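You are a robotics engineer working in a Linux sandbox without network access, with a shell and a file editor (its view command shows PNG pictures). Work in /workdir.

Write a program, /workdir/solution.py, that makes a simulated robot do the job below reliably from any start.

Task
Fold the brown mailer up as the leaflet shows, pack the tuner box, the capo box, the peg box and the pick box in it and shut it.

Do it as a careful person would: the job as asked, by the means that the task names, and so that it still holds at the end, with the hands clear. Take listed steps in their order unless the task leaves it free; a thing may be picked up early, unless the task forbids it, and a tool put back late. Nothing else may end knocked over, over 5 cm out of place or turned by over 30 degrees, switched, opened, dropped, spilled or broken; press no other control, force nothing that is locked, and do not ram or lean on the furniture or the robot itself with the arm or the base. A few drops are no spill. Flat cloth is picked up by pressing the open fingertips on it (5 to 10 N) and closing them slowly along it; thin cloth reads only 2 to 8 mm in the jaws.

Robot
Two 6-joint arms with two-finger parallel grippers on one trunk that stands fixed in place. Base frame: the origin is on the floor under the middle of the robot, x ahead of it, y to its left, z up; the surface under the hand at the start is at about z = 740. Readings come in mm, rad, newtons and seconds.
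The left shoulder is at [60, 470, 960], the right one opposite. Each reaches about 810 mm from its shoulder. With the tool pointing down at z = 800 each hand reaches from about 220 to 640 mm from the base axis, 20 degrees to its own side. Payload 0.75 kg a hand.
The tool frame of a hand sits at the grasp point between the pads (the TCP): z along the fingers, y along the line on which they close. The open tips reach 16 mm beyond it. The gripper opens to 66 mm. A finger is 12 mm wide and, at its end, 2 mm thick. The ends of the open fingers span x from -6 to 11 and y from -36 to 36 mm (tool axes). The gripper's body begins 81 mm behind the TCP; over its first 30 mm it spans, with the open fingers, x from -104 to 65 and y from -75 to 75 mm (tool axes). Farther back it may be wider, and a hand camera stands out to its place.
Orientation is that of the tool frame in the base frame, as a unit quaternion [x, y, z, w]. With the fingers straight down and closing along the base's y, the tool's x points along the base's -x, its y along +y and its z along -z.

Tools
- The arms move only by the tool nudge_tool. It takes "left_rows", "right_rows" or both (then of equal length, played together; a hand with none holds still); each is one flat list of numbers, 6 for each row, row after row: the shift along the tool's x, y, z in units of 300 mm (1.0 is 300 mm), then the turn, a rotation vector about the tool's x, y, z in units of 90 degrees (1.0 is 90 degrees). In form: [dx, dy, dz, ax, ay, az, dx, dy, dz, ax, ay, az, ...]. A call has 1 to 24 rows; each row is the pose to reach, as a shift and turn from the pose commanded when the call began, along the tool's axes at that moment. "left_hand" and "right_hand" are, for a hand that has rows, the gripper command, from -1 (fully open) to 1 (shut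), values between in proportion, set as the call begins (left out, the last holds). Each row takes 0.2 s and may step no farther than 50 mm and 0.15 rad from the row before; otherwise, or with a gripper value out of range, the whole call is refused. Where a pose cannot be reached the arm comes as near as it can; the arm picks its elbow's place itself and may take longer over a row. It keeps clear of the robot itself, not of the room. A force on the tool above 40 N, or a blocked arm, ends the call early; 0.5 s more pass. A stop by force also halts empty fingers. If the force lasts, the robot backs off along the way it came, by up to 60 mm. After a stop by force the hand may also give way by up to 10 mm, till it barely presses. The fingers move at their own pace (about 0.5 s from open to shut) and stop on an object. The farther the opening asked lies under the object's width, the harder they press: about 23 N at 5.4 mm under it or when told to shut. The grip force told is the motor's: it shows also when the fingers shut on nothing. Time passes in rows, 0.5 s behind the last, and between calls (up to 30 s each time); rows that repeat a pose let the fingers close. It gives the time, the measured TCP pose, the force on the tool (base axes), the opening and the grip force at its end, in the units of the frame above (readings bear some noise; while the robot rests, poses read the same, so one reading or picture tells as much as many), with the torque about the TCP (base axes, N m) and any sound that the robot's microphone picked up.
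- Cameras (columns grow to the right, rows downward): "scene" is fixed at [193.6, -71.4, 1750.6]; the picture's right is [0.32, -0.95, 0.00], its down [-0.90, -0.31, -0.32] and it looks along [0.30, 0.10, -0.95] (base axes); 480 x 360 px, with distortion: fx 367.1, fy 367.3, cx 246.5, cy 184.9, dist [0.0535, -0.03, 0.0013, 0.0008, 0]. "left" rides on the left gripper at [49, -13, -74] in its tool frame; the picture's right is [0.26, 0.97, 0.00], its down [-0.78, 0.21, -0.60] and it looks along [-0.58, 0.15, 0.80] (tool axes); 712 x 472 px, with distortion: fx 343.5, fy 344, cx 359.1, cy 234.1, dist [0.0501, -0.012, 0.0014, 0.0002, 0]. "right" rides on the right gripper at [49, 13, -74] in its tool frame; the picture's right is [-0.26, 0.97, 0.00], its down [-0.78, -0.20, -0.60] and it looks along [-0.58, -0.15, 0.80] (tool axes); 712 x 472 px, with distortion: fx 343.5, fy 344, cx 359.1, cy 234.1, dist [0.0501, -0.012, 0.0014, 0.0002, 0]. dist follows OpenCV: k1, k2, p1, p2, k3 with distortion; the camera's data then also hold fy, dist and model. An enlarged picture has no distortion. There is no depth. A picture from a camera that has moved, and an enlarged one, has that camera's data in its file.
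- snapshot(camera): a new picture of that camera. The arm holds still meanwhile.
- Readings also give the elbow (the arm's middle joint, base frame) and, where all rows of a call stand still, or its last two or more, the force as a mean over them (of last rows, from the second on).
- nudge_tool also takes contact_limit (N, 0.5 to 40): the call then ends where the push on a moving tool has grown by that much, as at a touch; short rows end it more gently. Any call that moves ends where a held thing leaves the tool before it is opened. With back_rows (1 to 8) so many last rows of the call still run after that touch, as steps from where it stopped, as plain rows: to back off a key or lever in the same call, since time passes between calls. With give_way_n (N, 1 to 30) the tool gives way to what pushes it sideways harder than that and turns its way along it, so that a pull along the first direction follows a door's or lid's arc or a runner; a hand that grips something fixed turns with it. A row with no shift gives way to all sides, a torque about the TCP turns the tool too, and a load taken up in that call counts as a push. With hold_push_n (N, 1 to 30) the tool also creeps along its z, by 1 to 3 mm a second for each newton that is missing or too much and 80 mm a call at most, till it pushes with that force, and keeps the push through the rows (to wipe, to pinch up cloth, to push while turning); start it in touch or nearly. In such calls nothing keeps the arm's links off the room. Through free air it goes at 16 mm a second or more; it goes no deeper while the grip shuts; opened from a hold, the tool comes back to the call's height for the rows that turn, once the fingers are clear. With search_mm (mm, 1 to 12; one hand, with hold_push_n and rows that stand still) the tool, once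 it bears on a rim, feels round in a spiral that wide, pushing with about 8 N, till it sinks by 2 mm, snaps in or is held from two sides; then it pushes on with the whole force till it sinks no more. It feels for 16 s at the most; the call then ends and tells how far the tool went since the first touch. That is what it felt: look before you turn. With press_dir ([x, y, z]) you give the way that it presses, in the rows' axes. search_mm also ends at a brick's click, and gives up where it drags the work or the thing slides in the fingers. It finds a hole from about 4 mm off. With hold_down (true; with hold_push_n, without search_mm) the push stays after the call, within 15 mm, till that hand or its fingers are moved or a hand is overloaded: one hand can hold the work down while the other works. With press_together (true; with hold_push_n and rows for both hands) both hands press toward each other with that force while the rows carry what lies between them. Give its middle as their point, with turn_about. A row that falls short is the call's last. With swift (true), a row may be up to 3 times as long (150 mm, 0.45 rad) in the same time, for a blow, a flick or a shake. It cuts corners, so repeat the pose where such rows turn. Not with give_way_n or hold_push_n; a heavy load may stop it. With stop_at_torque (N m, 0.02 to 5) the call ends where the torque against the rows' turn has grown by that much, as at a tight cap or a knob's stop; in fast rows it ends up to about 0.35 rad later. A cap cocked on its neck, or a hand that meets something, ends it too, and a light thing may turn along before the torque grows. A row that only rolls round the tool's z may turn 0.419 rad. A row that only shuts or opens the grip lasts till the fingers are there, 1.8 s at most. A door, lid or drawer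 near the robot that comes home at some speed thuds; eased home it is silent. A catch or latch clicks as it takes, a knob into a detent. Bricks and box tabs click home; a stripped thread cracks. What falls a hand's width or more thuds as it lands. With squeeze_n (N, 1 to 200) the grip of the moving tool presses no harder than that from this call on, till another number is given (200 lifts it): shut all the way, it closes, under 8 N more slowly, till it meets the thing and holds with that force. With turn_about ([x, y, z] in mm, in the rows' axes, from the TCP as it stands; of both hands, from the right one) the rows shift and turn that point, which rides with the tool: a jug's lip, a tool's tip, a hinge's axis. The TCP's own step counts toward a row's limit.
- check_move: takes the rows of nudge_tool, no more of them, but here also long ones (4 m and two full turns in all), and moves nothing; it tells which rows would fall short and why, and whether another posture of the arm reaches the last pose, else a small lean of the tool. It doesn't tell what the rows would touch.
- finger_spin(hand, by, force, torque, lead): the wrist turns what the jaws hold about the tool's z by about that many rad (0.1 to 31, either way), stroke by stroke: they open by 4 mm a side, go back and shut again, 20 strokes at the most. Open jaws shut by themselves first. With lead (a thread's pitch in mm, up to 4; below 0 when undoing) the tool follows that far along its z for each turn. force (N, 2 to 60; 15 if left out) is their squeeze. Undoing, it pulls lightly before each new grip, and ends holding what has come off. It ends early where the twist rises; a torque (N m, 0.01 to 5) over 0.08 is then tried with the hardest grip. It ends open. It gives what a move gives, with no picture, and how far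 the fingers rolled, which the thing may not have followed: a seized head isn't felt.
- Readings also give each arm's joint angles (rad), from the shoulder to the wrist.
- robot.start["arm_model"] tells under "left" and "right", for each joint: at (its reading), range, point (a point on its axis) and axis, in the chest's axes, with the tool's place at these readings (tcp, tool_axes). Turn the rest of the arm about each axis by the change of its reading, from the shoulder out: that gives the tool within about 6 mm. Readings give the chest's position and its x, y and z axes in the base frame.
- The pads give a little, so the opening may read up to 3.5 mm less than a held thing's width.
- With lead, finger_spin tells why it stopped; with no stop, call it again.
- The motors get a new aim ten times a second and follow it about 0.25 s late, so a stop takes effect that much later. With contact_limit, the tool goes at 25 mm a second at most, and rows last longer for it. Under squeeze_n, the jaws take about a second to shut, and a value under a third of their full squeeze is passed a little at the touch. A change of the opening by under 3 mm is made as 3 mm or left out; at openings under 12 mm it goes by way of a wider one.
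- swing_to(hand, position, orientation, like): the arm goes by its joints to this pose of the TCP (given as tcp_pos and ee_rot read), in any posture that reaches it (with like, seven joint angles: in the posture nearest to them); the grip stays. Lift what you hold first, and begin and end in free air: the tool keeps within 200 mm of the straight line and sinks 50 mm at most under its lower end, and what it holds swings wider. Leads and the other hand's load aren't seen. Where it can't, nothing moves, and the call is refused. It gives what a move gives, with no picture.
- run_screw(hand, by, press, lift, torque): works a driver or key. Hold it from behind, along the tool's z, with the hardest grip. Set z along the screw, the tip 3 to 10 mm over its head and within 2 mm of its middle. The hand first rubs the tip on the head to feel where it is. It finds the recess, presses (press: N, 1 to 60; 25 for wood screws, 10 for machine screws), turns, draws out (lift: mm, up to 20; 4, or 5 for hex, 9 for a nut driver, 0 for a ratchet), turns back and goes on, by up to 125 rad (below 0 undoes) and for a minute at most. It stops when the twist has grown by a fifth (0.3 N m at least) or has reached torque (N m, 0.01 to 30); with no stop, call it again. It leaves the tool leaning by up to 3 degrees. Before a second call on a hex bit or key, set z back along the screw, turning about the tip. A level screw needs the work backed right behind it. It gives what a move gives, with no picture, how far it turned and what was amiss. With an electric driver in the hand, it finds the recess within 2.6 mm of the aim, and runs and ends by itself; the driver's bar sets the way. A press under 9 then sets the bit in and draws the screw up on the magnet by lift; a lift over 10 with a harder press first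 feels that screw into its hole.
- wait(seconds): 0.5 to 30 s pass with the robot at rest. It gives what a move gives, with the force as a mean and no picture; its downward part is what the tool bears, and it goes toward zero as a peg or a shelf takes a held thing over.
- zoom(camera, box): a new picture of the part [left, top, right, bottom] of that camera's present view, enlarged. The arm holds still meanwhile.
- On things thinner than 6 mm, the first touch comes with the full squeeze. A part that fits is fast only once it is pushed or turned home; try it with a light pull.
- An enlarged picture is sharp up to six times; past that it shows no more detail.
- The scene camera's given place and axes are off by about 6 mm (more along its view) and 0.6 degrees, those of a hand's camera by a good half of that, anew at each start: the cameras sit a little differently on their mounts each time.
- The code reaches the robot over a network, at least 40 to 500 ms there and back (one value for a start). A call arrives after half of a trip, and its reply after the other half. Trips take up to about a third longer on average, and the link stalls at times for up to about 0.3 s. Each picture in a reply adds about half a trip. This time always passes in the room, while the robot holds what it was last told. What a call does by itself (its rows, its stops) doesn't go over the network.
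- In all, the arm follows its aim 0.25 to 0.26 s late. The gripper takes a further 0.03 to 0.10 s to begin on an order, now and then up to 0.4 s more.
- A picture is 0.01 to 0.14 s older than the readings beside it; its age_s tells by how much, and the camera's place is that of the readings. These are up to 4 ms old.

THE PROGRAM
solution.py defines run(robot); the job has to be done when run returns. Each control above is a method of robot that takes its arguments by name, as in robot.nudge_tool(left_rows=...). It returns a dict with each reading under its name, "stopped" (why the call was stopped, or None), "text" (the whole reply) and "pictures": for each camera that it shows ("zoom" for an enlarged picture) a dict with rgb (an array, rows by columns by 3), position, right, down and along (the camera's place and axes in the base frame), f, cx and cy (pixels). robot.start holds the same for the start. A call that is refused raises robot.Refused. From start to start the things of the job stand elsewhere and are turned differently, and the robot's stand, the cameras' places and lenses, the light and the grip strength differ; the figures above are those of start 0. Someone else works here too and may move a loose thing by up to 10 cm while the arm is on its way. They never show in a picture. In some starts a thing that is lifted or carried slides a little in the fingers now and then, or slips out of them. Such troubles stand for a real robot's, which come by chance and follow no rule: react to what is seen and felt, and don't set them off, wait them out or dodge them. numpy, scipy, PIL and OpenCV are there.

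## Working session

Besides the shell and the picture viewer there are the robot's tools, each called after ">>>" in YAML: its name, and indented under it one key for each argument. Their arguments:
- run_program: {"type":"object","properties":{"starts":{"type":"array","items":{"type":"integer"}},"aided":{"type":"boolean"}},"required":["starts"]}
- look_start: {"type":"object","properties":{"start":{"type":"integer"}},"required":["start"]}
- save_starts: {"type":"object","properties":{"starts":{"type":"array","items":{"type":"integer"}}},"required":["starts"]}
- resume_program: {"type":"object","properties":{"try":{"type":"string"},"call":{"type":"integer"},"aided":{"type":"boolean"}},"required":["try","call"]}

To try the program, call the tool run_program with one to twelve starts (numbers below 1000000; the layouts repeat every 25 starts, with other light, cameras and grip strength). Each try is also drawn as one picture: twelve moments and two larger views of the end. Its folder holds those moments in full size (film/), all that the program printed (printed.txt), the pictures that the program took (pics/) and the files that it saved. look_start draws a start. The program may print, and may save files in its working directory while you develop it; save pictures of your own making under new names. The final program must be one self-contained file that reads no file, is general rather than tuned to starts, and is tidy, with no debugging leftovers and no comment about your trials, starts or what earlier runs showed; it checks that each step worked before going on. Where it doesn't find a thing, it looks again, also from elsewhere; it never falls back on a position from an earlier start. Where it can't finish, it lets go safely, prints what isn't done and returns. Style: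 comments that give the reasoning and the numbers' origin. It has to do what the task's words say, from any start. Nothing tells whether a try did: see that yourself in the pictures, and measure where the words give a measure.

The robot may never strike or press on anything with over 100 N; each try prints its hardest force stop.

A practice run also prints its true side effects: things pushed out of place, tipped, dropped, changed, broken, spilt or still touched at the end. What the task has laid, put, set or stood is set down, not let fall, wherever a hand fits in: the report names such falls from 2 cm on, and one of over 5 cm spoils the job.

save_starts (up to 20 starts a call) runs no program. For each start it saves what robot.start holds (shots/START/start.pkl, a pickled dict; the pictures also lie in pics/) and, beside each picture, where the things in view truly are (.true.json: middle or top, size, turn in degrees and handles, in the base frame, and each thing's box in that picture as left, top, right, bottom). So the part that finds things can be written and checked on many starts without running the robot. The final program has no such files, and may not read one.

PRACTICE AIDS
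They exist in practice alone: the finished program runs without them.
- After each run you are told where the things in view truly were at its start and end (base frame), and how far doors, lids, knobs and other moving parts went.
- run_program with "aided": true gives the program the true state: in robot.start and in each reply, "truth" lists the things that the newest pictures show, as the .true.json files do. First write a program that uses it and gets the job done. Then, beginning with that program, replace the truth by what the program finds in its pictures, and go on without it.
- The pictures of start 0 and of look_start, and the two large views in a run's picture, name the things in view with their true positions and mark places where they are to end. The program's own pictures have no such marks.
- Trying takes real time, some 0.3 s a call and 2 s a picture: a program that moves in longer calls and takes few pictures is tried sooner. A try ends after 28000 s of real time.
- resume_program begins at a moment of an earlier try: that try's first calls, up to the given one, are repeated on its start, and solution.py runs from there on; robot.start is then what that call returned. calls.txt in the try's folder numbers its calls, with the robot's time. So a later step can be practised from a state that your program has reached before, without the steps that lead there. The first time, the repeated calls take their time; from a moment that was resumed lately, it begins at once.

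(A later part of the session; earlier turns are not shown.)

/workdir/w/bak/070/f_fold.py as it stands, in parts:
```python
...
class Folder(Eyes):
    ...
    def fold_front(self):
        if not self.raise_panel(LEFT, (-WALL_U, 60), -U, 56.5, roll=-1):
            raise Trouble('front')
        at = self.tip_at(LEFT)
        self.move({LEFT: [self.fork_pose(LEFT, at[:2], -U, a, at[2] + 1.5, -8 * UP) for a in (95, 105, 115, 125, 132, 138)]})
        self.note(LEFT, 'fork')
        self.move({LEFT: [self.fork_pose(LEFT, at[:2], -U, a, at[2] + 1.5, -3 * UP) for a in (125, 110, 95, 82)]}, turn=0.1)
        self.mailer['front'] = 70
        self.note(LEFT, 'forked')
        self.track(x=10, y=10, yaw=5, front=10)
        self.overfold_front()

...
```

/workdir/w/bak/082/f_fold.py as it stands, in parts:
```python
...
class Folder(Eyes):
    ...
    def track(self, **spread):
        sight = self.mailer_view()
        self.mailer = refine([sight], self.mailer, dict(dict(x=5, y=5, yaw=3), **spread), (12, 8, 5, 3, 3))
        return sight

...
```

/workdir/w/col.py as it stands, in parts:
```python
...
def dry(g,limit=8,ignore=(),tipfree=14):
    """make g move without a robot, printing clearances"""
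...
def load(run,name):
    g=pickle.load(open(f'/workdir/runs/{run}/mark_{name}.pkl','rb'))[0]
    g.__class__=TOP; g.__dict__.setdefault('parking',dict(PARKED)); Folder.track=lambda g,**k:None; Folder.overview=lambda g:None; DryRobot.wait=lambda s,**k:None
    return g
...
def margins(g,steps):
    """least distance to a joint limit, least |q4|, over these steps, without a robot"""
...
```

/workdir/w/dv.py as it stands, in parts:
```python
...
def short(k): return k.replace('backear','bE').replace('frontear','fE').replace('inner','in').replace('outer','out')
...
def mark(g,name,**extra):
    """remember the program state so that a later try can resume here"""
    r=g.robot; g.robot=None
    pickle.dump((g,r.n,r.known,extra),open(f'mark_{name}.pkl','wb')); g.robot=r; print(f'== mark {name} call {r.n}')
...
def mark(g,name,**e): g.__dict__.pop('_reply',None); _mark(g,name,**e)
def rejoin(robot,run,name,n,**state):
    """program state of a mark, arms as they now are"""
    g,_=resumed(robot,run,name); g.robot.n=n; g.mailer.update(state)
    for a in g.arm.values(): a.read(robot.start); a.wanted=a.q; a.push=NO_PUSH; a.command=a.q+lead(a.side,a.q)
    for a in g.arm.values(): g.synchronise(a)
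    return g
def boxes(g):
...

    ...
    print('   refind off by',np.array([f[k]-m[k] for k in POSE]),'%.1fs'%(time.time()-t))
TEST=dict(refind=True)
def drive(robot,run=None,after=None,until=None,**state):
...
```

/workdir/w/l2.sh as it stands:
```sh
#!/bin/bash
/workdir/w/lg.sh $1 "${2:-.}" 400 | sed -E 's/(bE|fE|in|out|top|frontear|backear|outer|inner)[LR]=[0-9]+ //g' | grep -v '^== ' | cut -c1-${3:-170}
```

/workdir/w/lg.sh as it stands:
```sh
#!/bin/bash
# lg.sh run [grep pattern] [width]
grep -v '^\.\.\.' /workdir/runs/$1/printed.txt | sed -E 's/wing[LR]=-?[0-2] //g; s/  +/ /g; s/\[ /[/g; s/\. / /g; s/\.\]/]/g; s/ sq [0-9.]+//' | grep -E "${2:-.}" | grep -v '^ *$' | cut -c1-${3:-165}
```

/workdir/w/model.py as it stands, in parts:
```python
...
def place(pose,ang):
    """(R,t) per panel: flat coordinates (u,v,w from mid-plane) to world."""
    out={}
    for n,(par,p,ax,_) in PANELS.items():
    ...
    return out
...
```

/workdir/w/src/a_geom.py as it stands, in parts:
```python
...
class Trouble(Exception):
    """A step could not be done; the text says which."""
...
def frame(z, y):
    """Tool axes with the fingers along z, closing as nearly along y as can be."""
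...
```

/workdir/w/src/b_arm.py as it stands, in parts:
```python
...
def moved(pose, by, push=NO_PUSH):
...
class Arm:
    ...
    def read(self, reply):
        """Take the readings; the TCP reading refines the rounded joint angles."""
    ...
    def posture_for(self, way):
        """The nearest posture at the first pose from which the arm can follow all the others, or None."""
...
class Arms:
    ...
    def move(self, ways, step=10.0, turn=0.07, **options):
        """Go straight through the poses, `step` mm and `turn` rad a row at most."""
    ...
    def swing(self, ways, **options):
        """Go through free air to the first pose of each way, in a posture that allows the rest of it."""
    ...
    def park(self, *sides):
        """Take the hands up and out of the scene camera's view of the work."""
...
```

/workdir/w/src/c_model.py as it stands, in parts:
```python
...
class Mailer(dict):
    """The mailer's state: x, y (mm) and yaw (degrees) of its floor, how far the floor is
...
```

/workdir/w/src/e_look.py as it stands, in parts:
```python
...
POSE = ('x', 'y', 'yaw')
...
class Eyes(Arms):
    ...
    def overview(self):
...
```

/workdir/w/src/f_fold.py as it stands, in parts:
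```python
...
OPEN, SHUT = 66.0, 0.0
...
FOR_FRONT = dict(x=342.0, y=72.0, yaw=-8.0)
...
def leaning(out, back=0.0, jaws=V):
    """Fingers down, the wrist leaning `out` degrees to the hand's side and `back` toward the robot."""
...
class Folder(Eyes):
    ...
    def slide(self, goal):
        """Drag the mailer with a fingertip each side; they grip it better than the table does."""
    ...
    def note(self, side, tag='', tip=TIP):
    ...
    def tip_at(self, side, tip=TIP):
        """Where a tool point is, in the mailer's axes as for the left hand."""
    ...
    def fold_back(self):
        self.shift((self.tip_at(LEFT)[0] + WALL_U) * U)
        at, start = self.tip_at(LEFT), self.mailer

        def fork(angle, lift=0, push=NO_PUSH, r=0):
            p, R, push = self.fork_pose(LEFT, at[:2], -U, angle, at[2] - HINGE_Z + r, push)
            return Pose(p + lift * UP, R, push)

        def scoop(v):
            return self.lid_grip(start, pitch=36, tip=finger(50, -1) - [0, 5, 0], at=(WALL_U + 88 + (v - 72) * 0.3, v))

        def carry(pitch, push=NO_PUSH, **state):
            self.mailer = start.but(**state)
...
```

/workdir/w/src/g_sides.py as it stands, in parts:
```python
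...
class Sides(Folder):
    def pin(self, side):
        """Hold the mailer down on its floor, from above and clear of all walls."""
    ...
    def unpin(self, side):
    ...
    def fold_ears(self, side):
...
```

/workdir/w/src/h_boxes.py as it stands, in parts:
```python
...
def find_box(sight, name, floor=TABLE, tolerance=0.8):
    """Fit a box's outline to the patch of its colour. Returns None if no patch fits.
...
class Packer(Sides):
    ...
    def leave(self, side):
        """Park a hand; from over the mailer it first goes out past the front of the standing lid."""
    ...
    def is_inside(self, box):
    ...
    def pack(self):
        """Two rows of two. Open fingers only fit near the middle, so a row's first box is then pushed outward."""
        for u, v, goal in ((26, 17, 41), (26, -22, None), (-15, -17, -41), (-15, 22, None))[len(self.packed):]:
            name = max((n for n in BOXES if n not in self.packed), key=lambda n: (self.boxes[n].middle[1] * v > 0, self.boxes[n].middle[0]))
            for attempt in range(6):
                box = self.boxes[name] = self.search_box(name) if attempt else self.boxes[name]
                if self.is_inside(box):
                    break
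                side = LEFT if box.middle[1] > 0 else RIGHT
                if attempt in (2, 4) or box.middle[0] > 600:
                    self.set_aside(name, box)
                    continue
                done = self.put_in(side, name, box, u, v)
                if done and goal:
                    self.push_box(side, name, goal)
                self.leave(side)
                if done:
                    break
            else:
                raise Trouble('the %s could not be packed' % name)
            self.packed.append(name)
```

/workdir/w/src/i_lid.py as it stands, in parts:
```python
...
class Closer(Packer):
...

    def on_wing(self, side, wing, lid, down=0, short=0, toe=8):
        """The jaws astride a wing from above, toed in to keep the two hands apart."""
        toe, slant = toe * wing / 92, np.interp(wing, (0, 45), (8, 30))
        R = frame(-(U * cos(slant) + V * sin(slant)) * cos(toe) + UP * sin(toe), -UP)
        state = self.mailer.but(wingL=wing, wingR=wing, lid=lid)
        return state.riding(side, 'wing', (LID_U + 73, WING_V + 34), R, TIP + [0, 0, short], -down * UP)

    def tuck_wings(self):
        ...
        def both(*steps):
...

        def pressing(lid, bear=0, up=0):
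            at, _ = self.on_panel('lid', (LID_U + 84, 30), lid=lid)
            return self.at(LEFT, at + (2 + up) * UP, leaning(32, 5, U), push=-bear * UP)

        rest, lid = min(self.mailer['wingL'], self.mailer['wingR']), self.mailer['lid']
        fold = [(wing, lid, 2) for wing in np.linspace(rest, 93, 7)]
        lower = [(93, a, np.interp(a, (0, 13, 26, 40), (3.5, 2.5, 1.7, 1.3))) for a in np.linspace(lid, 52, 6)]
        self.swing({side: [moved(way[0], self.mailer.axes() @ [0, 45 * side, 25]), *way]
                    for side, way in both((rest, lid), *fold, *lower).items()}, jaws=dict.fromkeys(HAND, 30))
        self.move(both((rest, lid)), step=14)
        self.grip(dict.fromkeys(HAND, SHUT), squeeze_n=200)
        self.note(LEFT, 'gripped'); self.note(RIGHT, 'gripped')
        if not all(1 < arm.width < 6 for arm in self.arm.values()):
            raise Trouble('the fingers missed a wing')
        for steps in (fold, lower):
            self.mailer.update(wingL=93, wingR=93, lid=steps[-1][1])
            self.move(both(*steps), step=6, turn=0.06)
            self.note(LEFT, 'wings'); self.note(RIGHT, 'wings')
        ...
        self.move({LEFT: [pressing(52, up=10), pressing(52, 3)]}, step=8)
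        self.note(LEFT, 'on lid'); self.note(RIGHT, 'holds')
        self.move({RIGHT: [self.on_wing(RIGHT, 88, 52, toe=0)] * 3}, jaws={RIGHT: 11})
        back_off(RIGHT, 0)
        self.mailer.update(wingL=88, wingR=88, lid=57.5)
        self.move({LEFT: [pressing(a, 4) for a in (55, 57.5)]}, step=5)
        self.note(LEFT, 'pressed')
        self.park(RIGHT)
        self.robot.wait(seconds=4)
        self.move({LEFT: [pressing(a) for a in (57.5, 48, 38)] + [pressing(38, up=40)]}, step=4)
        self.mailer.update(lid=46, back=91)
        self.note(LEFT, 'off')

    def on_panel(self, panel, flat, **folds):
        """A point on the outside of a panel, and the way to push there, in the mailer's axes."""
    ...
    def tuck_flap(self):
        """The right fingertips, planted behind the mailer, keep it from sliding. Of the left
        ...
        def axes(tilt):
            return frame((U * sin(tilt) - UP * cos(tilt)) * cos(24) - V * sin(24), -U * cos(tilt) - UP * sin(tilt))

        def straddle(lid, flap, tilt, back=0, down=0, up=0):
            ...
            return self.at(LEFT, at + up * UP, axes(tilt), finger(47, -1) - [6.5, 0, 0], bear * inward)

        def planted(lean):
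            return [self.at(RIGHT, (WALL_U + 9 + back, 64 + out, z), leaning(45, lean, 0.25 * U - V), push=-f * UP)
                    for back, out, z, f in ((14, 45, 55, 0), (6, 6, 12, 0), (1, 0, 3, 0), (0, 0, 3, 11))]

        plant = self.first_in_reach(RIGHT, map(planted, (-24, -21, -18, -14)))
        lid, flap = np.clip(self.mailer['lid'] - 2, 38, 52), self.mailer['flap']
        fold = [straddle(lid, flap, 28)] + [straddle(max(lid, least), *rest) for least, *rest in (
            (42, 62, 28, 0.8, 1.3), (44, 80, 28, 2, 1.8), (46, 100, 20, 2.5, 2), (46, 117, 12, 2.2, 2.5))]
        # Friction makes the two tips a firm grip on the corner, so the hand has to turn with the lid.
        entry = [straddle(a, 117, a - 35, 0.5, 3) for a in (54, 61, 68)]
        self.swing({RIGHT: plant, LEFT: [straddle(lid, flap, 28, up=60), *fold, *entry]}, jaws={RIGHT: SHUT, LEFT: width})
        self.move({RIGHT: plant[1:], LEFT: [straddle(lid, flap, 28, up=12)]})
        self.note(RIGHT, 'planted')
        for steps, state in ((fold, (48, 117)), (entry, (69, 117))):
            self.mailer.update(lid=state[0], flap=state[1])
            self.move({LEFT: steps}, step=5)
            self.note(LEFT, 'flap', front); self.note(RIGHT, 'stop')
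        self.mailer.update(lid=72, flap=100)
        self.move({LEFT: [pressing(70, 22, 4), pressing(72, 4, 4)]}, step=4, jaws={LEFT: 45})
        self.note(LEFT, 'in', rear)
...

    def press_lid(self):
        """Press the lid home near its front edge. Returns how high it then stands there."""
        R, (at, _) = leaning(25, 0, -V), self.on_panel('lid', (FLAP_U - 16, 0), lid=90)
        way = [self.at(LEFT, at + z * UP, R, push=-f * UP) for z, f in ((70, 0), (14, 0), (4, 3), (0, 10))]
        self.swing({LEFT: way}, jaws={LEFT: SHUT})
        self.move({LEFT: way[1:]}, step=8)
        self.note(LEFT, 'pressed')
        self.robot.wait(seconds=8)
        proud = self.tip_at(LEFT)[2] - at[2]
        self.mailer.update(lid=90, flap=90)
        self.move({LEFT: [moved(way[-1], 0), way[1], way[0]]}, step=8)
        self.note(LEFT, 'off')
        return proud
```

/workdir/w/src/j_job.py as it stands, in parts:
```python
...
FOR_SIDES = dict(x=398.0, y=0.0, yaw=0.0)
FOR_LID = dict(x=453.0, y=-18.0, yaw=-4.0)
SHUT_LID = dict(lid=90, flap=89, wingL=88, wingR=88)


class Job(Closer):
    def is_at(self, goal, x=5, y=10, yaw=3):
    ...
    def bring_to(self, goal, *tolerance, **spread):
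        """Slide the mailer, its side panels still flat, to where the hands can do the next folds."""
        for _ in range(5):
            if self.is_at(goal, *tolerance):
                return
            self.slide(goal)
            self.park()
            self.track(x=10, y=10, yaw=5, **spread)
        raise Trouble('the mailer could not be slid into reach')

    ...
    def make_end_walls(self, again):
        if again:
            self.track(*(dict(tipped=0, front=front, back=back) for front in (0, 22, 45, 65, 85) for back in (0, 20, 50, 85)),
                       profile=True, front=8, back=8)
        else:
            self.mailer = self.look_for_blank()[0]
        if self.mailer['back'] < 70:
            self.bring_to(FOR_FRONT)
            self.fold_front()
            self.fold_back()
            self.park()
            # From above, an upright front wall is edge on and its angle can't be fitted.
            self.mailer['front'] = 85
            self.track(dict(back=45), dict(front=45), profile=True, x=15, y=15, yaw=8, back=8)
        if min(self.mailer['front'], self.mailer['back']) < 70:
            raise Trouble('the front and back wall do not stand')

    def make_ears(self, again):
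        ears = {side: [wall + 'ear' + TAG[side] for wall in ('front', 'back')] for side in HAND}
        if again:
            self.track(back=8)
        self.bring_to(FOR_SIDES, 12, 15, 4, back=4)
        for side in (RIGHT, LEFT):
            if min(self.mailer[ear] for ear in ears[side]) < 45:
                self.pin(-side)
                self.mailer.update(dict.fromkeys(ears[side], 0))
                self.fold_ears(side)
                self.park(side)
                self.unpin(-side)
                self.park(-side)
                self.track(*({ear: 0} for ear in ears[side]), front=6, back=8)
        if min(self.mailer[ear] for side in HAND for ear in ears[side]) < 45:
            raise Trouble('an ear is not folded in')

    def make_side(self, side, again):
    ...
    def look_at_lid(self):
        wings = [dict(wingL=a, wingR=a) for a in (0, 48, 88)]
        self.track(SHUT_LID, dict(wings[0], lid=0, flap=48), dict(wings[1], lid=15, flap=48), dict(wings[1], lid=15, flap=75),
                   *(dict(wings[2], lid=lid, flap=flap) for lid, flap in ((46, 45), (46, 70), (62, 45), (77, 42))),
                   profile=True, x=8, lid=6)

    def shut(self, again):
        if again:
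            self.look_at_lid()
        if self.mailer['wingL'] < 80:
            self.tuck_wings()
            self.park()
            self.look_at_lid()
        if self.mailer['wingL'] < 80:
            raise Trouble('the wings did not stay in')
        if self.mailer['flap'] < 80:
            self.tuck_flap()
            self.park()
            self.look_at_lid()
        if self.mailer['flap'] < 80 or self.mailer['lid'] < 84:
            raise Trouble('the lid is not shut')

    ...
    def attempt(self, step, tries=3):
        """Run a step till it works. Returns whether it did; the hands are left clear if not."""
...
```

View /workdir/w/a.png

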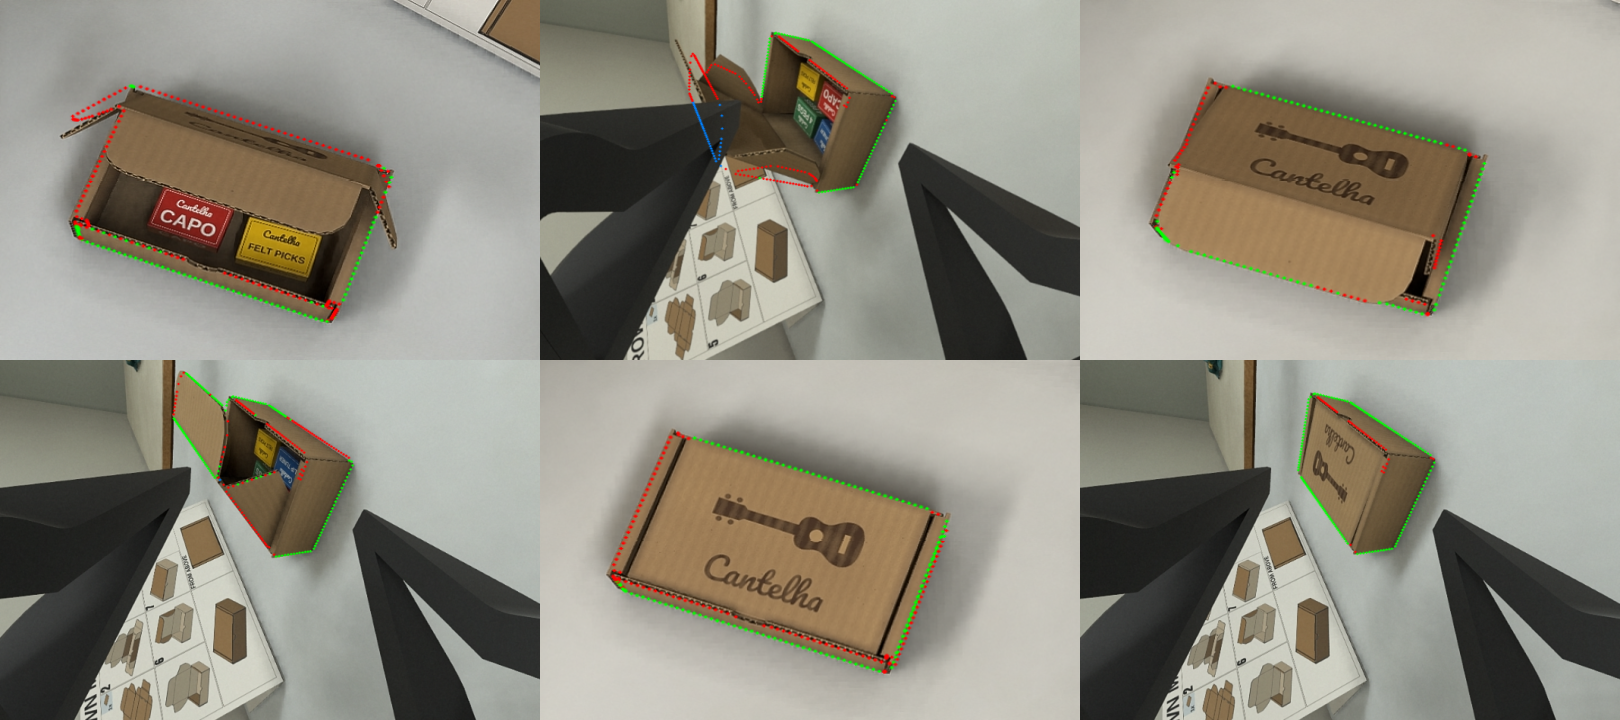

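```bash
cd /workdir/w; python - <<'EOF'
def sub(p,*pairs):
    s=open('src/'+p).read()
    for a,b in pairs:
        assert s.count(a)==1,(p,s.count(a),a)
        s=s.replace(a,b)
    open('src/'+p,'w').write(s)
open('ed.py','w').write('''def sub(p,*pairs):
    s=open('/workdir/w/src/'+p).read()
    for a,b in pairs:
        assert s.count(a)==1,(p,s.count(a),a)
        s=s.replace(a,b)
    open('/workdir/w/src/'+p,'w').write(s)
''')
sub('f_fold.py',
("""        at, start = self.tip_at(LEFT), self.mailer

""","""        at = self.tip_at(LEFT)
        # Raising the front wall has shifted the mailer; the hand takes it back before it lifts.
        start = self.mailer = self.mailer.but(x=FOR_FRONT['x'] + 1, y=FOR_FRONT['y'])

"""))
sub('i_lid.py',
("def on_wing(self, side, wing, lid, down=0, short=0, toe=8):","def on_wing(self, side, wing, lid, down=0, short=0, toe=8, beyond=0):"),
("(LID_U + 73, WING_V + 34), R,","(LID_U + 73 + 0.55 * beyond, WING_V + 34 + beyond), R,"),
("""        self.swing({side: [moved(way[0], self.mailer.axes() @ [0, 45 * side, 25]), *way]
                    for side, way in both((rest, lid), *fold, *lower).items()}, jaws=dict.fromkeys(HAND, 30))
""","""        self.swing(both((rest, lid, 0, 0, 8, 45), (rest, lid), *fold, *lower), jaws=dict.fromkeys(HAND, 30))
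"""),
("""            return frame((U * sin(tilt) - UP * cos(tilt)) * cos(24) - V * sin(24), -U * cos(tilt) - UP * sin(tilt))""",
"""            return frame((U * sin(tilt) - UP * cos(tilt)) * cos(out) - V * sin(out), -U * cos(tilt) - UP * sin(tilt))"""),
("""            return [self.at(RIGHT, (WALL_U + 9 + back, 64 + out, z), leaning(45, lean, 0.25 * U - V), push=-f * UP)
                    for back, out, z, f in""","""            return [self.at(RIGHT, (WALL_U + 9 + back, 64 + aside, z), leaning(45, lean, 0.25 * U - V), push=-f * UP)
                    for back, aside, z, f in"""),
("""        fold = [straddle(lid, flap, 28)] + [straddle(max(lid, least), *rest) for least, *rest in (
            (42, 62, 28, 0.8, 1.3), (44, 80, 28, 2, 1.8), (46, 100, 20, 2.5, 2), (46, 117, 12, 2.2, 2.5))]
        # Friction makes the two tips a firm grip on the corner, so the hand has to turn with the lid.
        entry = [straddle(a, 117, a - 35, 0.5, 3) for a in (54, 61, 68)]
        self.swing({RIGHT: plant, LEFT: [straddle(lid, flap, 28, up=60), *fold, *entry]}, jaws={RIGHT: SHUT, LEFT: width})
""","""        for out in (24, 28, 32, 20):            # the hand's lean to its side, as its reach allows
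            fold = [straddle(lid, flap, 28)] + [straddle(max(lid, least), max(flap, folded), *rest) for least, folded, *rest in (
                (42, 62, 28, 0.8, 1.3), (44, 80, 28, 2, 1.8), (46, 100, 20, 2.5, 2), (46, 117, 12, 2.2, 2.5))]
            # Friction makes the two tips a firm grip on the corner, so the hand has to turn with the lid.
            entry = [straddle(a, 117, a - 35, 0.5, 3) for a in (54, 61, 68)]
            way = [straddle(lid, flap, 28, up=60), *fold, *entry]
            if self.arm[LEFT].posture_for(way) is not None:
                break
        self.swing({RIGHT: plant, LEFT: way}, jaws={RIGHT: SHUT, LEFT: width})
"""),
("""    def press_lid(self):
        \"\"\"Press the lid home near its front edge. Returns how high it then stands there.\"\"\"
""","""    def lift_lid(self):
        \"\"\"Raise a lid that is too far down for its flap to go in, with a fingertip under the flap's end.\"\"\"
        def under(lid, v, z, up=0):
            at, _ = self.on_panel('flap', (FLAP_U + 22, v), lid=lid, flap=min(self.mailer['flap'], 45))
            return self.at(LEFT, at + z * UP, leaning(52, 12, U), push=up * UP)

        hold = [self.at(RIGHT, (-25, OUTER_V - 3, z), leaning(30, 9, -V), push=-f * UP) for z, f in ((130, 0), (70, 0), (59, 8))]
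        lid = self.mailer['lid']
        way_in, lift = [under(lid, 125, 10), under(lid, 105, -22), under(lid, 64, -22)], [under(a, 64, -9, 1.5) for a in np.linspace(lid, 45, 4)]
        way_out = [under(45, 64, -18), under(45, 115, -10)]
        self.swing({RIGHT: hold, LEFT: way_in + lift + way_out}, jaws=dict.fromkeys(HAND, SHUT))
        self.move({RIGHT: hold[1:], LEFT: way_in[1:]}, step=8)
        self.note(LEFT, 'under'); self.note(RIGHT, 'holds')
        self.mailer.update(lid=46, flap=42)
        self.move({LEFT: lift}, step=5)
        self.note(LEFT, 'lifted')
        self.move({LEFT: way_out, RIGHT: [hold[1], hold[0]]})
        self.note(LEFT, 'off')

    def press_lid(self):
        \"\"\"Press a lid that stands ajar home, near its front edge.\"\"\"
"""),
("""        self.robot.wait(seconds=8)
        proud = self.tip_at(LEFT)[2] - at[2]
        self.mailer.update(lid=90, flap=90)
        self.move({LEFT: [moved(way[-1], 0), way[1], way[0]]}, step=8)
        self.note(LEFT, 'off')
        return proud
""","""        self.robot.wait(seconds=4)
        self.mailer.update(lid=90, flap=89)
        self.move({LEFT: [moved(way[-1], 0), way[1], way[0]]}, step=8)
        self.note(LEFT, 'off')
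"""))
sub('h_boxes.py',
("""                self.leave(side)
                if done:
                    break
""","""                self.leave(side)
                # Inside, the walls may hide it; but if it was lost on the way, it lies in plain view.
                if done and self.is_inside(find_box(self.overview(), name) or self.boxes[name]):
                    break
"""))
sub('j_job.py',
("FOR_LID = dict(x=453.0, y=-18.0, yaw=-4.0)","FOR_LID = dict(x=456.0, y=-18.0, yaw=-4.5)"),
("""            self.slide(goal)
""","""            # The fingertips trail their aim by about 3 mm and 1.5 degrees.
            self.slide({k: goal[k] + np.clip(goal[k] - self.mailer[k], -lag, lag) for k, lag in zip(POSE, (3, 3, 1.5))})
"""),
("""        ears = {side: [wall + 'ear' + TAG[side] for wall in ('front', 'back')] for side in HAND}
        if again:
            self.track(back=8)
        self.bring_to(FOR_SIDES, 12, 15, 4, back=4)
        for side in (RIGHT, LEFT):
            if min(self.mailer[ear] for ear in ears[side]) < 45:
                self.pin(-side)
                self.mailer.update(dict.fromkeys(ears[side], 0))
                self.fold_ears(side)
                self.park(side)
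                self.unpin(-side)
                self.park(-side)
                self.track(*({ear: 0} for ear in ears[side]), front=6, back=8)
        if min(self.mailer[ear] for side in HAND for ear in ears[side]) < 45:
            raise Trouble('an ear is not folded in')
""","""        if again:
            self.track(back=8)
        for side in (RIGHT, LEFT):
            ears = [wall + 'ear' + TAG[side] for wall in ('front', 'back')]
            if min(self.mailer[ear] for ear in ears) < 45:
                self.bring_to(FOR_SIDES, 12, 15, 4, back=4)
                before = Mailer(self.mailer)
                self.pin(-side)
                self.fold_ears(side)
                self.park(side)
                self.unpin(-side)
                self.park(-side)
                # The ears are edge on to the camera; but a sweep can't miss them if the mailer kept its place.
                self.track(back=8)
                if not self.is_at(before, 9, 12, 6):
                    self.mailer.update(dict.fromkeys(ears, 0))
                    raise Trouble('the mailer moved while its ears were folded')
"""),
("""        wings = [dict(wingL=a, wingR=a) for a in (0, 48, 88)]
        self.track(SHUT_LID, dict(wings[0], lid=0, flap=48), dict(wings[1], lid=15, flap=48), dict(wings[1], lid=15, flap=75),
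                   *(dict(wings[2], lid=lid, flap=flap) for lid, flap in ((46, 45), (46, 70), (62, 45), (77, 42))),
                   profile=True, x=8, lid=6)
""","""        \"\"\"Tell apart what may have become of the lid: wings flat or sprung out; wings in and the flap not; all in.\"\"\"
        states = [(0, 0, 48), *((50, lid, flap) for lid in (5, 17, 29) for flap in (45, 73)),
                  (88, 46, 45), (88, 46, 70), (88, 62, 45), (88, 77, 42), (88, 79, 97), (88, 90, 89)]
        self.track(*(dict(wingL=wing, wingR=wing, lid=lid, flap=flap) for wing, lid, flap in states), profile=True, x=8, lid=6)
        self.mailer['lid'] = min(self.mailer['lid'], 90)      # once it is flush, the fit has no hold on it
"""),
("SHUT_LID = dict(lid=90, flap=89, wingL=88, wingR=88)\n",""),
("""        if self.mailer['flap'] < 80:
            self.tuck_flap()
            self.park()
            self.look_at_lid()
""","""        for needed, action in ((lambda m: m['flap'] < 80 and m['lid'] > 54, self.lift_lid),
                               (lambda m: m['flap'] < 80, self.tuck_flap),
                               (lambda m: m['flap'] > 80 and m['lid'] < 86, self.press_lid)):
            if needed(self.mailer):
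                action()
                self.park()
                self.look_at_lid()
"""))
EOF
sed -i "s/TEST=dict(refind=True)/TEST=dict(refind=False)/" dv.py
cat > t2.py <<'EOF'
from col import *
g=load('084_start0','make_flap'); g.mailer.update(x=450,y=-15,yaw=-3,flap=42,lid=77,back=91,wingL=88,wingR=88); m=Mailer(g.mailer)
print(margins(g,['lift_lid','park']))
g.mailer=Mailer(m); g=dry(g,limit=10,tipfree=8); g.lift_lid()
g=load('084_start0','make_flap'); g.mailer.update(x=444,y=-10,yaw=-0.5,flap=45,lid=46,back=91,wingL=88,wingR=88); print(margins(g,['tuck_flap','park','press_lid']))
EOF
python t2.py; ls /workdir/runs/080_start7/mark*; tail -3 /workdir/runs/080_start7/calls.txt;  ls /workdir/runs/078_start7/mark*; tail -3 /workdir/runs/078_start7/calls.txt
```

```text
lift_lid:R0.42(q3)w0.47 L0.60(q1)w0.57 | park:
lift_lid:165 n=35   q4=0.00 
lift_lid:166 n=14 Lf-/flap:-6@13 Lf+/flap:-6@13 Lf+/outerL:-0@13 Lf+/front:0@13 Lf+/frontearL:1@13 Lf+/topL:3@13   
lift_lid:169 n=18 Lf-/flap:-6@14 Lf+/flap:-6@14 Lf+/outerL:0@0 Lf+/front:1@0 Lf+/frontearL:2@0 Lf+/topL:4@0   
lift_lid:171 n=9 Lf-/flap:-5@0 Lf+/flap:-5@0 Rf-/wingR:4@0 Rf-/lid:6@6 Lf+/lid:10@0   
tuck_flap:R0.06(q1)w1.20 L0.03(q5)w0.35 | park: | press_lid:L0.44(q1)w0.83
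/workdir/runs/080_start7/mark_make_flap.pkl
/workdir/runs/080_start7/mark_make_wings.pkl
/workdir/runs/080_start7/mark_place_for_lid.pkl
/workdir/runs/080_start7/mark_shut.pkl
480 1272.8 s nudge_tool
481 1276.3 s nudge_tool
482 1276.4 s zoom
/workdir/runs/078_start7/mark_make_flap.pkl
/workdir/runs/078_start7/mark_make_wings.pkl
/workdir/runs/078_start7/mark_place_for_lid.pkl
/workdir/runs/078_start7/mark_shut.pkl
478 1265.4 s nudge_tool
479 1268.7 s nudge_tool
480 1268.8 s zoom
```

```bash
cd /workdir/w; python - <<'EOF'
from ed import sub
sub('i_lid.py',
("(FLAP_U + 22, v), lid=lid, flap=min(self.mailer['flap'], 45))","(FLAP_U + 32, v), lid=lid, flap=42)"),
("leaning(52, 12, U), push=up * UP)","leaning(70, 14, JAWS), push=up * UP)"),
("[under(lid, 125, 10), under(lid, 105, -22), under(lid, 64, -22)], [under(a, 64, -9, 1.5) for a in np.linspace(lid, 45, 4)]","[under(lid, 130, 10), under(lid, 110, -28), under(lid, 65, -28)], [under(a, 65, -17, 1) for a in np.linspace(lid, 44, 4)]"),
("[under(45, 64, -18), under(45, 115, -10)]","[under(44, 68, -27), under(44, 120, -15)]"))
EOF
cat > t2.py <<'EOF'
from col import *
import i_lid
g=load('084_start0','make_flap'); g.mailer.update(x=450,y=-15,yaw=-3,flap=42,lid=77,back=91,wingL=88,wingR=88); m=Mailer(g.mailer)
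for J in (U,-U):
    i_lid.JAWS=J; g.mailer=Mailer(m)
    print(margins(g,['lift_lid','park']))
    g.mailer=Mailer(m); g=dry(g,limit=14,tipfree=8); g.lift_lid(); g.park()
EOF
python t2.py
```

```text
lift_lid:R0.42(q3)w0.47 L0.43(q1)w0.91 | park:
lift_lid:165 n=36   q4=0.02 
lift_lid:166 n=14 Lf-/flap:4@13 Lf+/flap:4@13 Lf+/outerL:5@13 Lcam/table:5@8 Rf-/wingR:5@13 Rf-/lid:6@12   
lift_lid:169 n=21 Lf+/flap:-5@20 Lf-/flap:-5@20 Rf-/wingR:4@0 Lf+/outerL:5@0 Lf+/front:6@0 Lf+/frontearL:7@0   
lift_lid:171 n=9 Lf+/flap:-1@0 Lf-/flap:-1@0 Rf-/wingR:4@0 Rf-/lid:6@6 Rf-/flap:11@6 Rf+/wingR:12@0   
<module>:7 n=36   q4=0.01 
lift_lid:R0.42(q3)w0.47 L0.42(q1)w0.96 | park:
lift_lid:165 n=35 Ldummy/table:13@34  q4=0.01 
lift_lid:166 n=14 Ldummy/table:-25@13 Lf+/flap:4@13 Lf-/flap:4@13 Lf-/outerL:5@13 Rf-/wingR:5@13 Rf-/lid:6@12   
lift_lid:169 n=21 Ldummy/table:-22@0 Lf-/flap:-5@20 Lf+/flap:-5@20 Rf-/wingR:4@0 Lf-/outerL:5@0 Lf-/front:6@0   
lift_lid:171 n=9 Lf-/flap:-1@0 Lf+/flap:-1@0 Rf-/wingR:4@0 Rf-/lid:6@6 Rf-/flap:11@6 Rf+/wingR:12@0   
<module>:7 n=35   q4=0.04 
```

```bash
cd /workdir/w; sed -i 's/leaning(70, 14, JAWS)/leaning(67, 14, U)/' src/i_lid.py; sed -n '461,473p' /workdir/runs/084_start0/calls.txt; cat >> dv.py <<'EOF'

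def retry(robot,step,*cases):
    """cases: (run, mark, call, state); the one whose call has the resumed time is taken, and the step is run again"""
    import traceback
    def when(run,n): return float(open(f'/workdir/runs/{run}/calls.txt').read().split('\n')[n-1].split()[1])
    run,name,n,state=min(cases,key=lambda c:abs(when(c[0],c[2])-robot.start['t'])); print('retry',run,n)
    g=rejoin(robot,run,name,n,**state); g.__dict__.setdefault('boxes',{})
    def f(again):
        try: getattr(g,step)(True)
        except (Trouble,g.robot.Refused) as e:
            print('XX',g.robot.n,[f'{f.name}:{f.lineno}' for f in traceback.extract_tb(e.__traceback__)[1:]]); raise
    ok=g.attempt(f); mark(g,step); print('\n'*3+' '*1500); print(ok,' '.join(f'{short(k)}={v:.0f}' for k,v in sorted(g.robot.known.items())))
    return g
EOF
cat > /workdir/solution.py <<'EOF'
import sys
sys.path.insert(0,'/workdir/w')
from col import *
def run(robot):
    retry(robot,'shut',('084_start0','make_flap',468,dict(lid=52,wingL=88,wingR=88)),('080_start7','shut',482,{}),('078_start7','shut',480,{}))
EOF
```

```text
461 1204.9 s nudge_tool
462 1206.5 s nudge_tool
463 1209.7 s nudge_tool
464 1211.2 s nudge_tool
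465 1213.8 s nudge_tool
466 1217.2 s nudge_tool
467 1220.2 s nudge_tool
468 1224.7 s nudge_tool
469 1224.8 s zoom
470 1228.8 s nudge_tool
471 1228.9 s snapshot
472 1232.3 s nudge_tool
473 1237.0 s nudge_tool
```

>>> resume_program:
  try: "084_start0"
  call: 468
  aided: true

```text
start 0: the program ran to its end; ended at 1339 s after 42 calls; force stops 0; side effects: none; picture: runs/085_start0/film.png
truly, at the start (base frame, mm): brown mailer middle [350.0, 24.0, 741.0], turned -76.0 degrees; tuner box middle [464.0, 289.0, 750.0], turned -63.0 degrees; brown mailer inside top [354.0, 25.0, 743.0], turned -76.0 degrees; capo box middle [688.0, 256.0, 749.0], turned -87.0 degrees; peg box middle [553.0, -230.0, 750.0], turned -60.0 degrees; pick box middle [440.0, -233.0, 749.0], turned -106.0 degrees; brown mailer right front ear middle [298.0, -107.0, 741.0], turned to -0.0 degrees (shut 90.0, open 0.0); brown mailer right wall top middle [388.0, -125.0, 741.0], turned to 0.0 degrees (shut 90.0, open 0.0); brown mailer right outer wall middle [380.0, -94.0, 741.0], turned to -0.0 degrees (shut 90.0, open 0.0); brown mailer right inner wall middle [396.0, -155.0, 741.0], turned to 0.0 degrees (shut 90.0, open 0.0); brown mailer left outer wall middle [320.0, 142.0, 741.0], turned to -0.0 degrees (shut 90.0, open 0.0); brown mailer left wall top middle [312.0, 173.0, 741.0], turned to 0.0 degrees (shut 90.0, open 0.0); brown mailer right back ear middle [458.0, -66.0, 741.0], turned to 0.0 degrees (shut 90.0, open 0.0); brown mailer left inner wall middle [304.0, 203.0, 741.0], turned to 0.0 degrees (shut 90.0, open 0.0); brown mailer front wall middle [269.0, 3.0, 741.0], turned to 0.0 degrees (shut 90.0, open 0.0); brown mailer left back ear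 middle [402.0, 155.0, 741.0], turned to 0.0 degrees (shut 90.0, open 0.0)
truly, at the end (base frame, mm): brown mailer right wall top middle [444.0, -103.0, 798.0], turned to 92.7 degrees (shut 90.0, open 0.0); brown mailer right front ear middle [413.0, -102.0, 769.0], turned to 89.5 degrees (shut 90.0, open 0.0); brown mailer right outer wall middle [444.0, -106.0, 770.0], turned to 89.5 degrees (shut 90.0, open 0.0); brown mailer right inner wall middle [445.0, -99.0, 770.0], turned to 86.6 degrees (shut 90.0, open 0.0); brown mailer right lid wing middle [445.0, -95.0, 775.0], turned to 88.9 degrees (shut 90.0, open 0.0); brown mailer left wall top middle [448.0, 78.0, 798.0], turned to 91.6 degrees (shut 90.0, open 0.0); brown mailer left outer wall middle [448.0, 81.0, 770.0], turned to 89.5 degrees (shut 90.0, open 0.0); brown mailer left inner wall middle [448.0, 74.0, 770.0], turned to 87.7 degrees (shut 90.0, open 0.0); brown mailer left lid wing middle [449.0, 70.0, 775.0], turned to 88.9 degrees (shut 90.0, open 0.0)
truly, parts that move: brown mailer right front ear turns from 90 (shut) to 0 (open) degrees: -0 at the start, -18.7 to 150.1 on the way, 89.5 at the end; brown mailer right wall top turns from 90 (shut) to 0 (open) degrees: 0 at the start, -0.9 to 98.7 on the way, 92.7 at the end; brown mailer right outer wall turns from 90 (shut) to 0 (open) degrees: -0 at the start, -0.2 to 90.4 on the way, 89.5 at the end; brown mailer right inner wall turns from 90 (shut) to 0 (open) degrees: 0 at the start, -0.1 to 103.8 on the way, 86.6 at the end; brown mailer left outer wall turns from 90 (shut) to 0 (open) degrees: -0 at the start, -0.1 to 90.7 on the way, 89.5 at the end; brown mailer left wall top turns from 90 (shut) to 0 (open) degrees: 0 at the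 start, -1.8 to 94.6 on the way, 91.6 at the end; brown mailer right back ear turns from 90 (shut) to 0 (open) degrees: 0 at the start, -22.7 to 147.4 on the way, 89.5 at the end; brown mailer left inner wall turns from 90 (shut) to 0 (open) degrees: 0 at the start, 0 to 107.1 on the way, 87.7 at the end
2 in l tip [-15.  -51.8  74.7] lag [ 1.4 -2.2  4.6] F [-4.  5.  2.] w 43.9 sq 1.0 back=91 bER=90 flap=101 front=90 fER=90 inR=87 lid=75 outR=90 topR=93 wingR=88 @447,-11,-1
503 down l tip [-18.7 -50.8  56.4] lag [ 1.9 -3.2  7. ] F [ 5. -6.  5.] w 43.4 sq 0.0 back=91 bER=90 flap=88 front=89 fER=90 inR=87 lid=91 outR=90 topR=93 wingR=89 @446,-12,-1
504 off l tip [-37.5 -60.  124. ] lag [0.7 0.1 2. ] F [-6.  8. -2.] w 43.6 sq 0.1 back=91 bER=90 flap=88 front=89 fER=90 inR=87 lid=91 outR=90 topR=93 wingR=89 @446,-12,-1
510 TRACK/4 x=445.8 yaw=-1.5 y=-17.0 front=89 back=91 frontearR=90 backearR=90 frontearL=90 backearL=90 outerL=90 topL=90 innerL=90 outerR=90 topR=90 innerR=90 flap=89 lid=107 wingL=88 wingR=88 agree 0.58/504 0.75/19414 | TRUE bEL=90 bER=90 fER=90 inL=88 inR=87 outL=90 outR=90 topL=92 topR=93 wingL=89 wingR=89 @446,-12,-1
== mark shut call 510



                                                                                                                                                                                                                                                                                                                                                                                                                                                                                                                                                                                                                                                                                                                                                                                                                                                                                                                                                                                                                                                                                                                                                                                                                                                                        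                                                                                                                                                                                                                                                                                    
True back=91 bEL=90 bER=90 flap=88 front=89 fEL=90 fER=90 inL=88 inR=87 lid=91 outL=90 outR=90 topL=92 topR=93 wingL=89 wingR=89
```

>>> resume_program:
  try: "080_start7"
  call: 482
  aided: true

```text
start 7: the program ran to its end; ended at 1366 s after 31 calls; force stops 0; side effects: none; picture: runs/086_start7/film.png
truly, at the start (base frame, mm): brown mailer middle [355.0, -96.0, 741.0], turned -55.0 degrees; tuner box middle [465.0, 288.0, 750.0], turned -78.0 degrees; brown mailer inside top [359.0, -93.0, 743.0], turned -55.0 degrees; capo box middle [502.0, 169.0, 749.0], turned -88.0 degrees; peg box middle [635.0, -235.0, 750.0], turned -85.0 degrees; pick box middle [425.0, -340.0, 749.0], turned -114.0 degrees; brown mailer left back ear middle [358.0, 46.0, 741.0], turned to 0.0 degrees (shut 90.0, open 0.0); brown mailer right outer wall middle [425.0, -195.0, 741.0], turned to -0.0 degrees (shut 90.0, open 0.0); brown mailer right front ear middle [353.0, -237.0, 741.0], turned to -0.0 degrees (shut 90.0, open 0.0); brown mailer right wall top middle [444.0, -222.0, 741.0], turned to 0.0 degrees (shut 90.0, open 0.0); brown mailer left wall top middle [267.0, 30.0, 741.0], turned to 0.0 degrees (shut 90.0, open 0.0); brown mailer left inner wall middle [249.0, 56.0, 741.0], turned to 0.0 degrees (shut 90.0, open 0.0); brown mailer left lid wing middle [433.0, 85.0, 741.0], turned to 0.0 degrees (shut 90.0, open 0.0); brown mailer left outer wall middle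 [285.0, 4.0, 741.0], turned to -0.0 degrees (shut 90.0, open 0.0); brown mailer front wall middle [287.0, -144.0, 741.0], turned to 0.0 degrees (shut 90.0, open 0.0); brown mailer right inner wall middle [462.0, -247.0, 741.0], turned to 0.0 degrees (shut 90.0, open 0.0)
truly, at the end (base frame, mm): brown mailer middle [435.0, -20.0, 741.0], turned -99.0 degrees; brown mailer right wall top middle [421.0, -109.0, 799.0], turned to 81.5 degrees (shut 90.0, open 0.0); brown mailer right outer wall middle [421.0, -112.0, 770.0], turned to 89.6 degrees (shut 90.0, open 0.0); brown mailer right inner wall middle [422.0, -105.0, 772.0], turned to 97.7 degrees (shut 90.0, open 0.0); brown mailer right lid wing middle [423.0, -101.0, 775.0], turned to 88.9 degrees (shut 90.0, open 0.0); brown mailer left wall top middle [449.0, 70.0, 799.0], turned to 80.1 degrees (shut 90.0, open 0.0); brown mailer left outer wall middle [449.0, 73.0, 770.0], turned to 89.6 degrees (shut 90.0, open 0.0); brown mailer left inner wall middle [448.0, 66.0, 772.0], turned to 99.0 degrees (shut 90.0, open 0.0); brown mailer left lid wing middle [448.0, 62.0, 775.0], turned to 88.9 degrees (shut 90.0, open 0.0); brown mailer lid middle [436.0, -20.0, 796.0], turned to 91.5 degrees (shut 90.0, open 0.0)
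truly, parts that move: brown mailer left back ear turns from 90 (shut) to 0 (open) degrees: 0 at the start, 0 to 0 on the way, 0 at the end; brown mailer right outer wall turns from 90 (shut) to 0 (open) degrees: -0 at the start, -0 to 90.4 on the way, 89.6 at the end; brown mailer right front ear turns from 90 (shut) to 0 (open) degrees: -0 at the start, -0 to 89.5 on the way, 89.5 at the end; brown mailer right wall top turns from 90 (shut) to 0 (open) degrees: 0 at the start, 0 to 81.5 on the way, 81.5 at the end; brown mailer left wall top turns from 90 (shut) to 0 (open) degrees: 0 at the start, 0 to 80.1 on the way, 80.1 at the end; brown mailer left inner wall turns from 90 (shut) to 0 (open) degrees: 0 at the start, 0 to 99.1 on the way, 99 at the end; brown mailer left lid wing turns from 90 (shut) to 0 (open) degrees: 0 at the start, 0 to 88.9 on the way, 88.9 at the end; brown mailer left outer wall turns from 90 (shut) to 0 (open) degrees: -0 at the start, -0 to 89.6 on the way, 89.6 at the end
,-8
505 in l tip [-16.6 -53.3  75.4] lag [ 5.8 -0.7  6.2] F [ 4. -4.  2.] w 45.0 sq 0.0 back=90 bER=90 flap=100 front=90 inR=98 lid=76 outR=90 topR=81 wingL=88 wingR=88 @435,-20,-9
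506 down l tip [-20.1 -52.   55.9] lag [ 5.4 -2.   9.8] F [ 8. -7.  6.] w 44.7 sq 0.0 back=91 bER=90 flap=88 front=90 inR=98 lid=92 outR=90 topR=82 wingL=89 wingR=89 @435,-20,-9
507 off l tip [-34.9 -59.2 124.2] lag [ 0.3 -0.7  4.1] F [-4.  6. -3.] w 45.0 sq 0.1 back=91 bER=90 flap=88 front=90 inR=98 lid=92 outR=90 topL=80 topR=82 wingR=89 @435,-20,-9
513 TRACK/4 x=436.0 y=-25.8 yaw=-9.5 front=88 back=89 frontearR=90 backearR=90 frontearL=90 backearL=90 outerL=90 topL=83 innerL=97 outerR=90 topR=83 innerR=97 flap=89 lid=88 wingL=88 wingR=88 agree 0.54/2754 0.60/17615 | TRUE inL=99 inR=98 lid=92 outL=90 outR=90 topL=80 topR=82 wingL=89 wingR=89 @435,-20,-9
== mark shut call 513



                                                                                                                                                                                                                                                                                                                                                                                                                                                                                                                                                                                                                                                                                                                                                                                                                                                                                                                                                                                                                                                                                                                                                                                                                                                                                                                                                                                                                                                                                                                                                            
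True back=91 bEL=90 bER=90 flap=88 front=90 fEL=90 fER=90 inL=99 inR=98 lid=92 outL=90 outR=90 topL=80 topR=82 wingL=89 wingR=89
```

```bash
cd /workdir/w; ./l2.sh 085_start0 'TRACK|XX|Troub|gripped|wings l|off l|!!' 175; ./l2.sh 086_start7 'TRACK|XX|Troub|under|holds|lifted|off l|!!' 175
```

```text
476 TRACK/6 x=451.1 yaw=-2.2 y=-17.4 front=89 back=89 flap=73 lid=25 wingL=50 wingR=50 agree 0.37/889 0.44/17080 | TRUE flap=43 wingL=50 wingR=53 @452,-13,-2
479 gripped l tip [1.6 103.6 113.3] lag [1.2 0.4 0.9] F [-2 1 -0] w 2.4 wingL=48 wingR=48 @452,-13,-1
479 gripped r tip [2.4 -102.3 114.6] lag [0.4 -1.6 -0.4] F [-1 -0 0] w 2.2 wingL=48 wingR=48 @452,-13,-1
480 wings l tip [-6.5 80.7 108.2] lag [2.1 -0.4 2.8] F [-2 3 1] w 3.0 flap=43 wingL=90 wingR=89 @452,-14,-1
481 wings l tip [-22.9 80.9 74.4] lag [1.3 -0.5 3.4] F [-0 1 -0] w 3.1 wingL=89 wingR=89 @453,-14,-1
483 off l tip [-52.7 154.2 108.5] lag [0.4 -0.3 2.2] F [2 -2 -2] w 11.1 flap=43 front=90 lid=52 wingL=88 wingR=91 @447,-12,0
491 off l tip [6.6 30 163 ] lag [0.5 0 5.3] F [2 -2 -1] w 0.0 back=91 flap=43 front=90 lid=44 wingL=87 wingR=87 @448,-13,0
496 TRACK/4 x=447.2 yaw=-0.6 y=-17.6 front=89 back=91 flap=45 lid=44 wingL=88 wingR=88 agree 0.38/780 0.68/18434 | TRUE flap=43 wingL=87 wingR=87 @448,-13,0
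504 off l tip [-37.5 -60 124 ] lag [0.7 0.1 2 ] F [-6 8 -2] w 43.6 back=91 flap=88 front=89 lid=91 wingR=89 @446,-12,-1
510 TRACK/4 x=445.8 yaw=-1.5 y=-17.0 front=89 back=91 flap=89 lid=107 wingL=88 wingR=88 agree 0.58/504 0.75/19414 | TRUE wingL=89 wingR=89 @446,-12,-1
488 TRACK/4 x=430.6 y=-27.2 yaw=-8.0 front=88 back=89 flap=42 lid=78 wingL=88 wingR=88 agree 0.76/3747 0.72/17692 | TRUE flap=40 lid=76 wingL=88 wingR=88 @433,-21,-7
491 under l tip [-77.6 64.8 39 ] lag [1.9 0.2 1 ] F [-3 -0 -0] w 0.0 back=91 flap=40 front=90 lid=76 wingL=88 wingR=89 @433,-21,-7
491 holds r tip [-28.6 -92.4 58.3] lag [3.6 2.1 0.7] F [-5 -7 13] w 0.0 back=91 flap=40 front=90 lid=76 wingL=88 wingR=89 @433,-21,-7
492 lifted l tip [-46.1 65.9 122.4] lag [-1.5 -0.9 0.8] F [-2 1 -2] w 0.0 back=91 flap=40 front=90 lid=42 wingL=87 wingR=88 @433,-21,-7
493 off l tip [-47.8 120.4 123.8] lag [0.1 -0.4 1.4] F [1 -0 -3] w 0.0 back=91 flap=40 front=90 lid=42 wingL=87 wingR=87 @433,-21,-7
499 TRACK/4 x=434.3 y=-27.4 yaw=-7.9 front=88 back=89 flap=42 lid=45 wingL=88 wingR=88 agree 0.55/2445 0.69/18380 | TRUE flap=40 lid=42 wingL=87 wingR=87 @433,-21,-7
507 off l tip [-34.9 -59.2 124.2] lag [0.3 -0.7 4.1] F [-4 6 -3] w 45.0 back=91 flap=88 front=90 lid=92 wingR=89 @435,-20,-9
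513 TRACK/4 x=436.0 y=-25.8 yaw=-9.5 front=88 back=89 flap=89 lid=88 wingL=88 wingR=88 agree 0.54/2754 0.60/17615 | TRUE lid=92 wingL=89 wingR=89 @435,-20,-9
```

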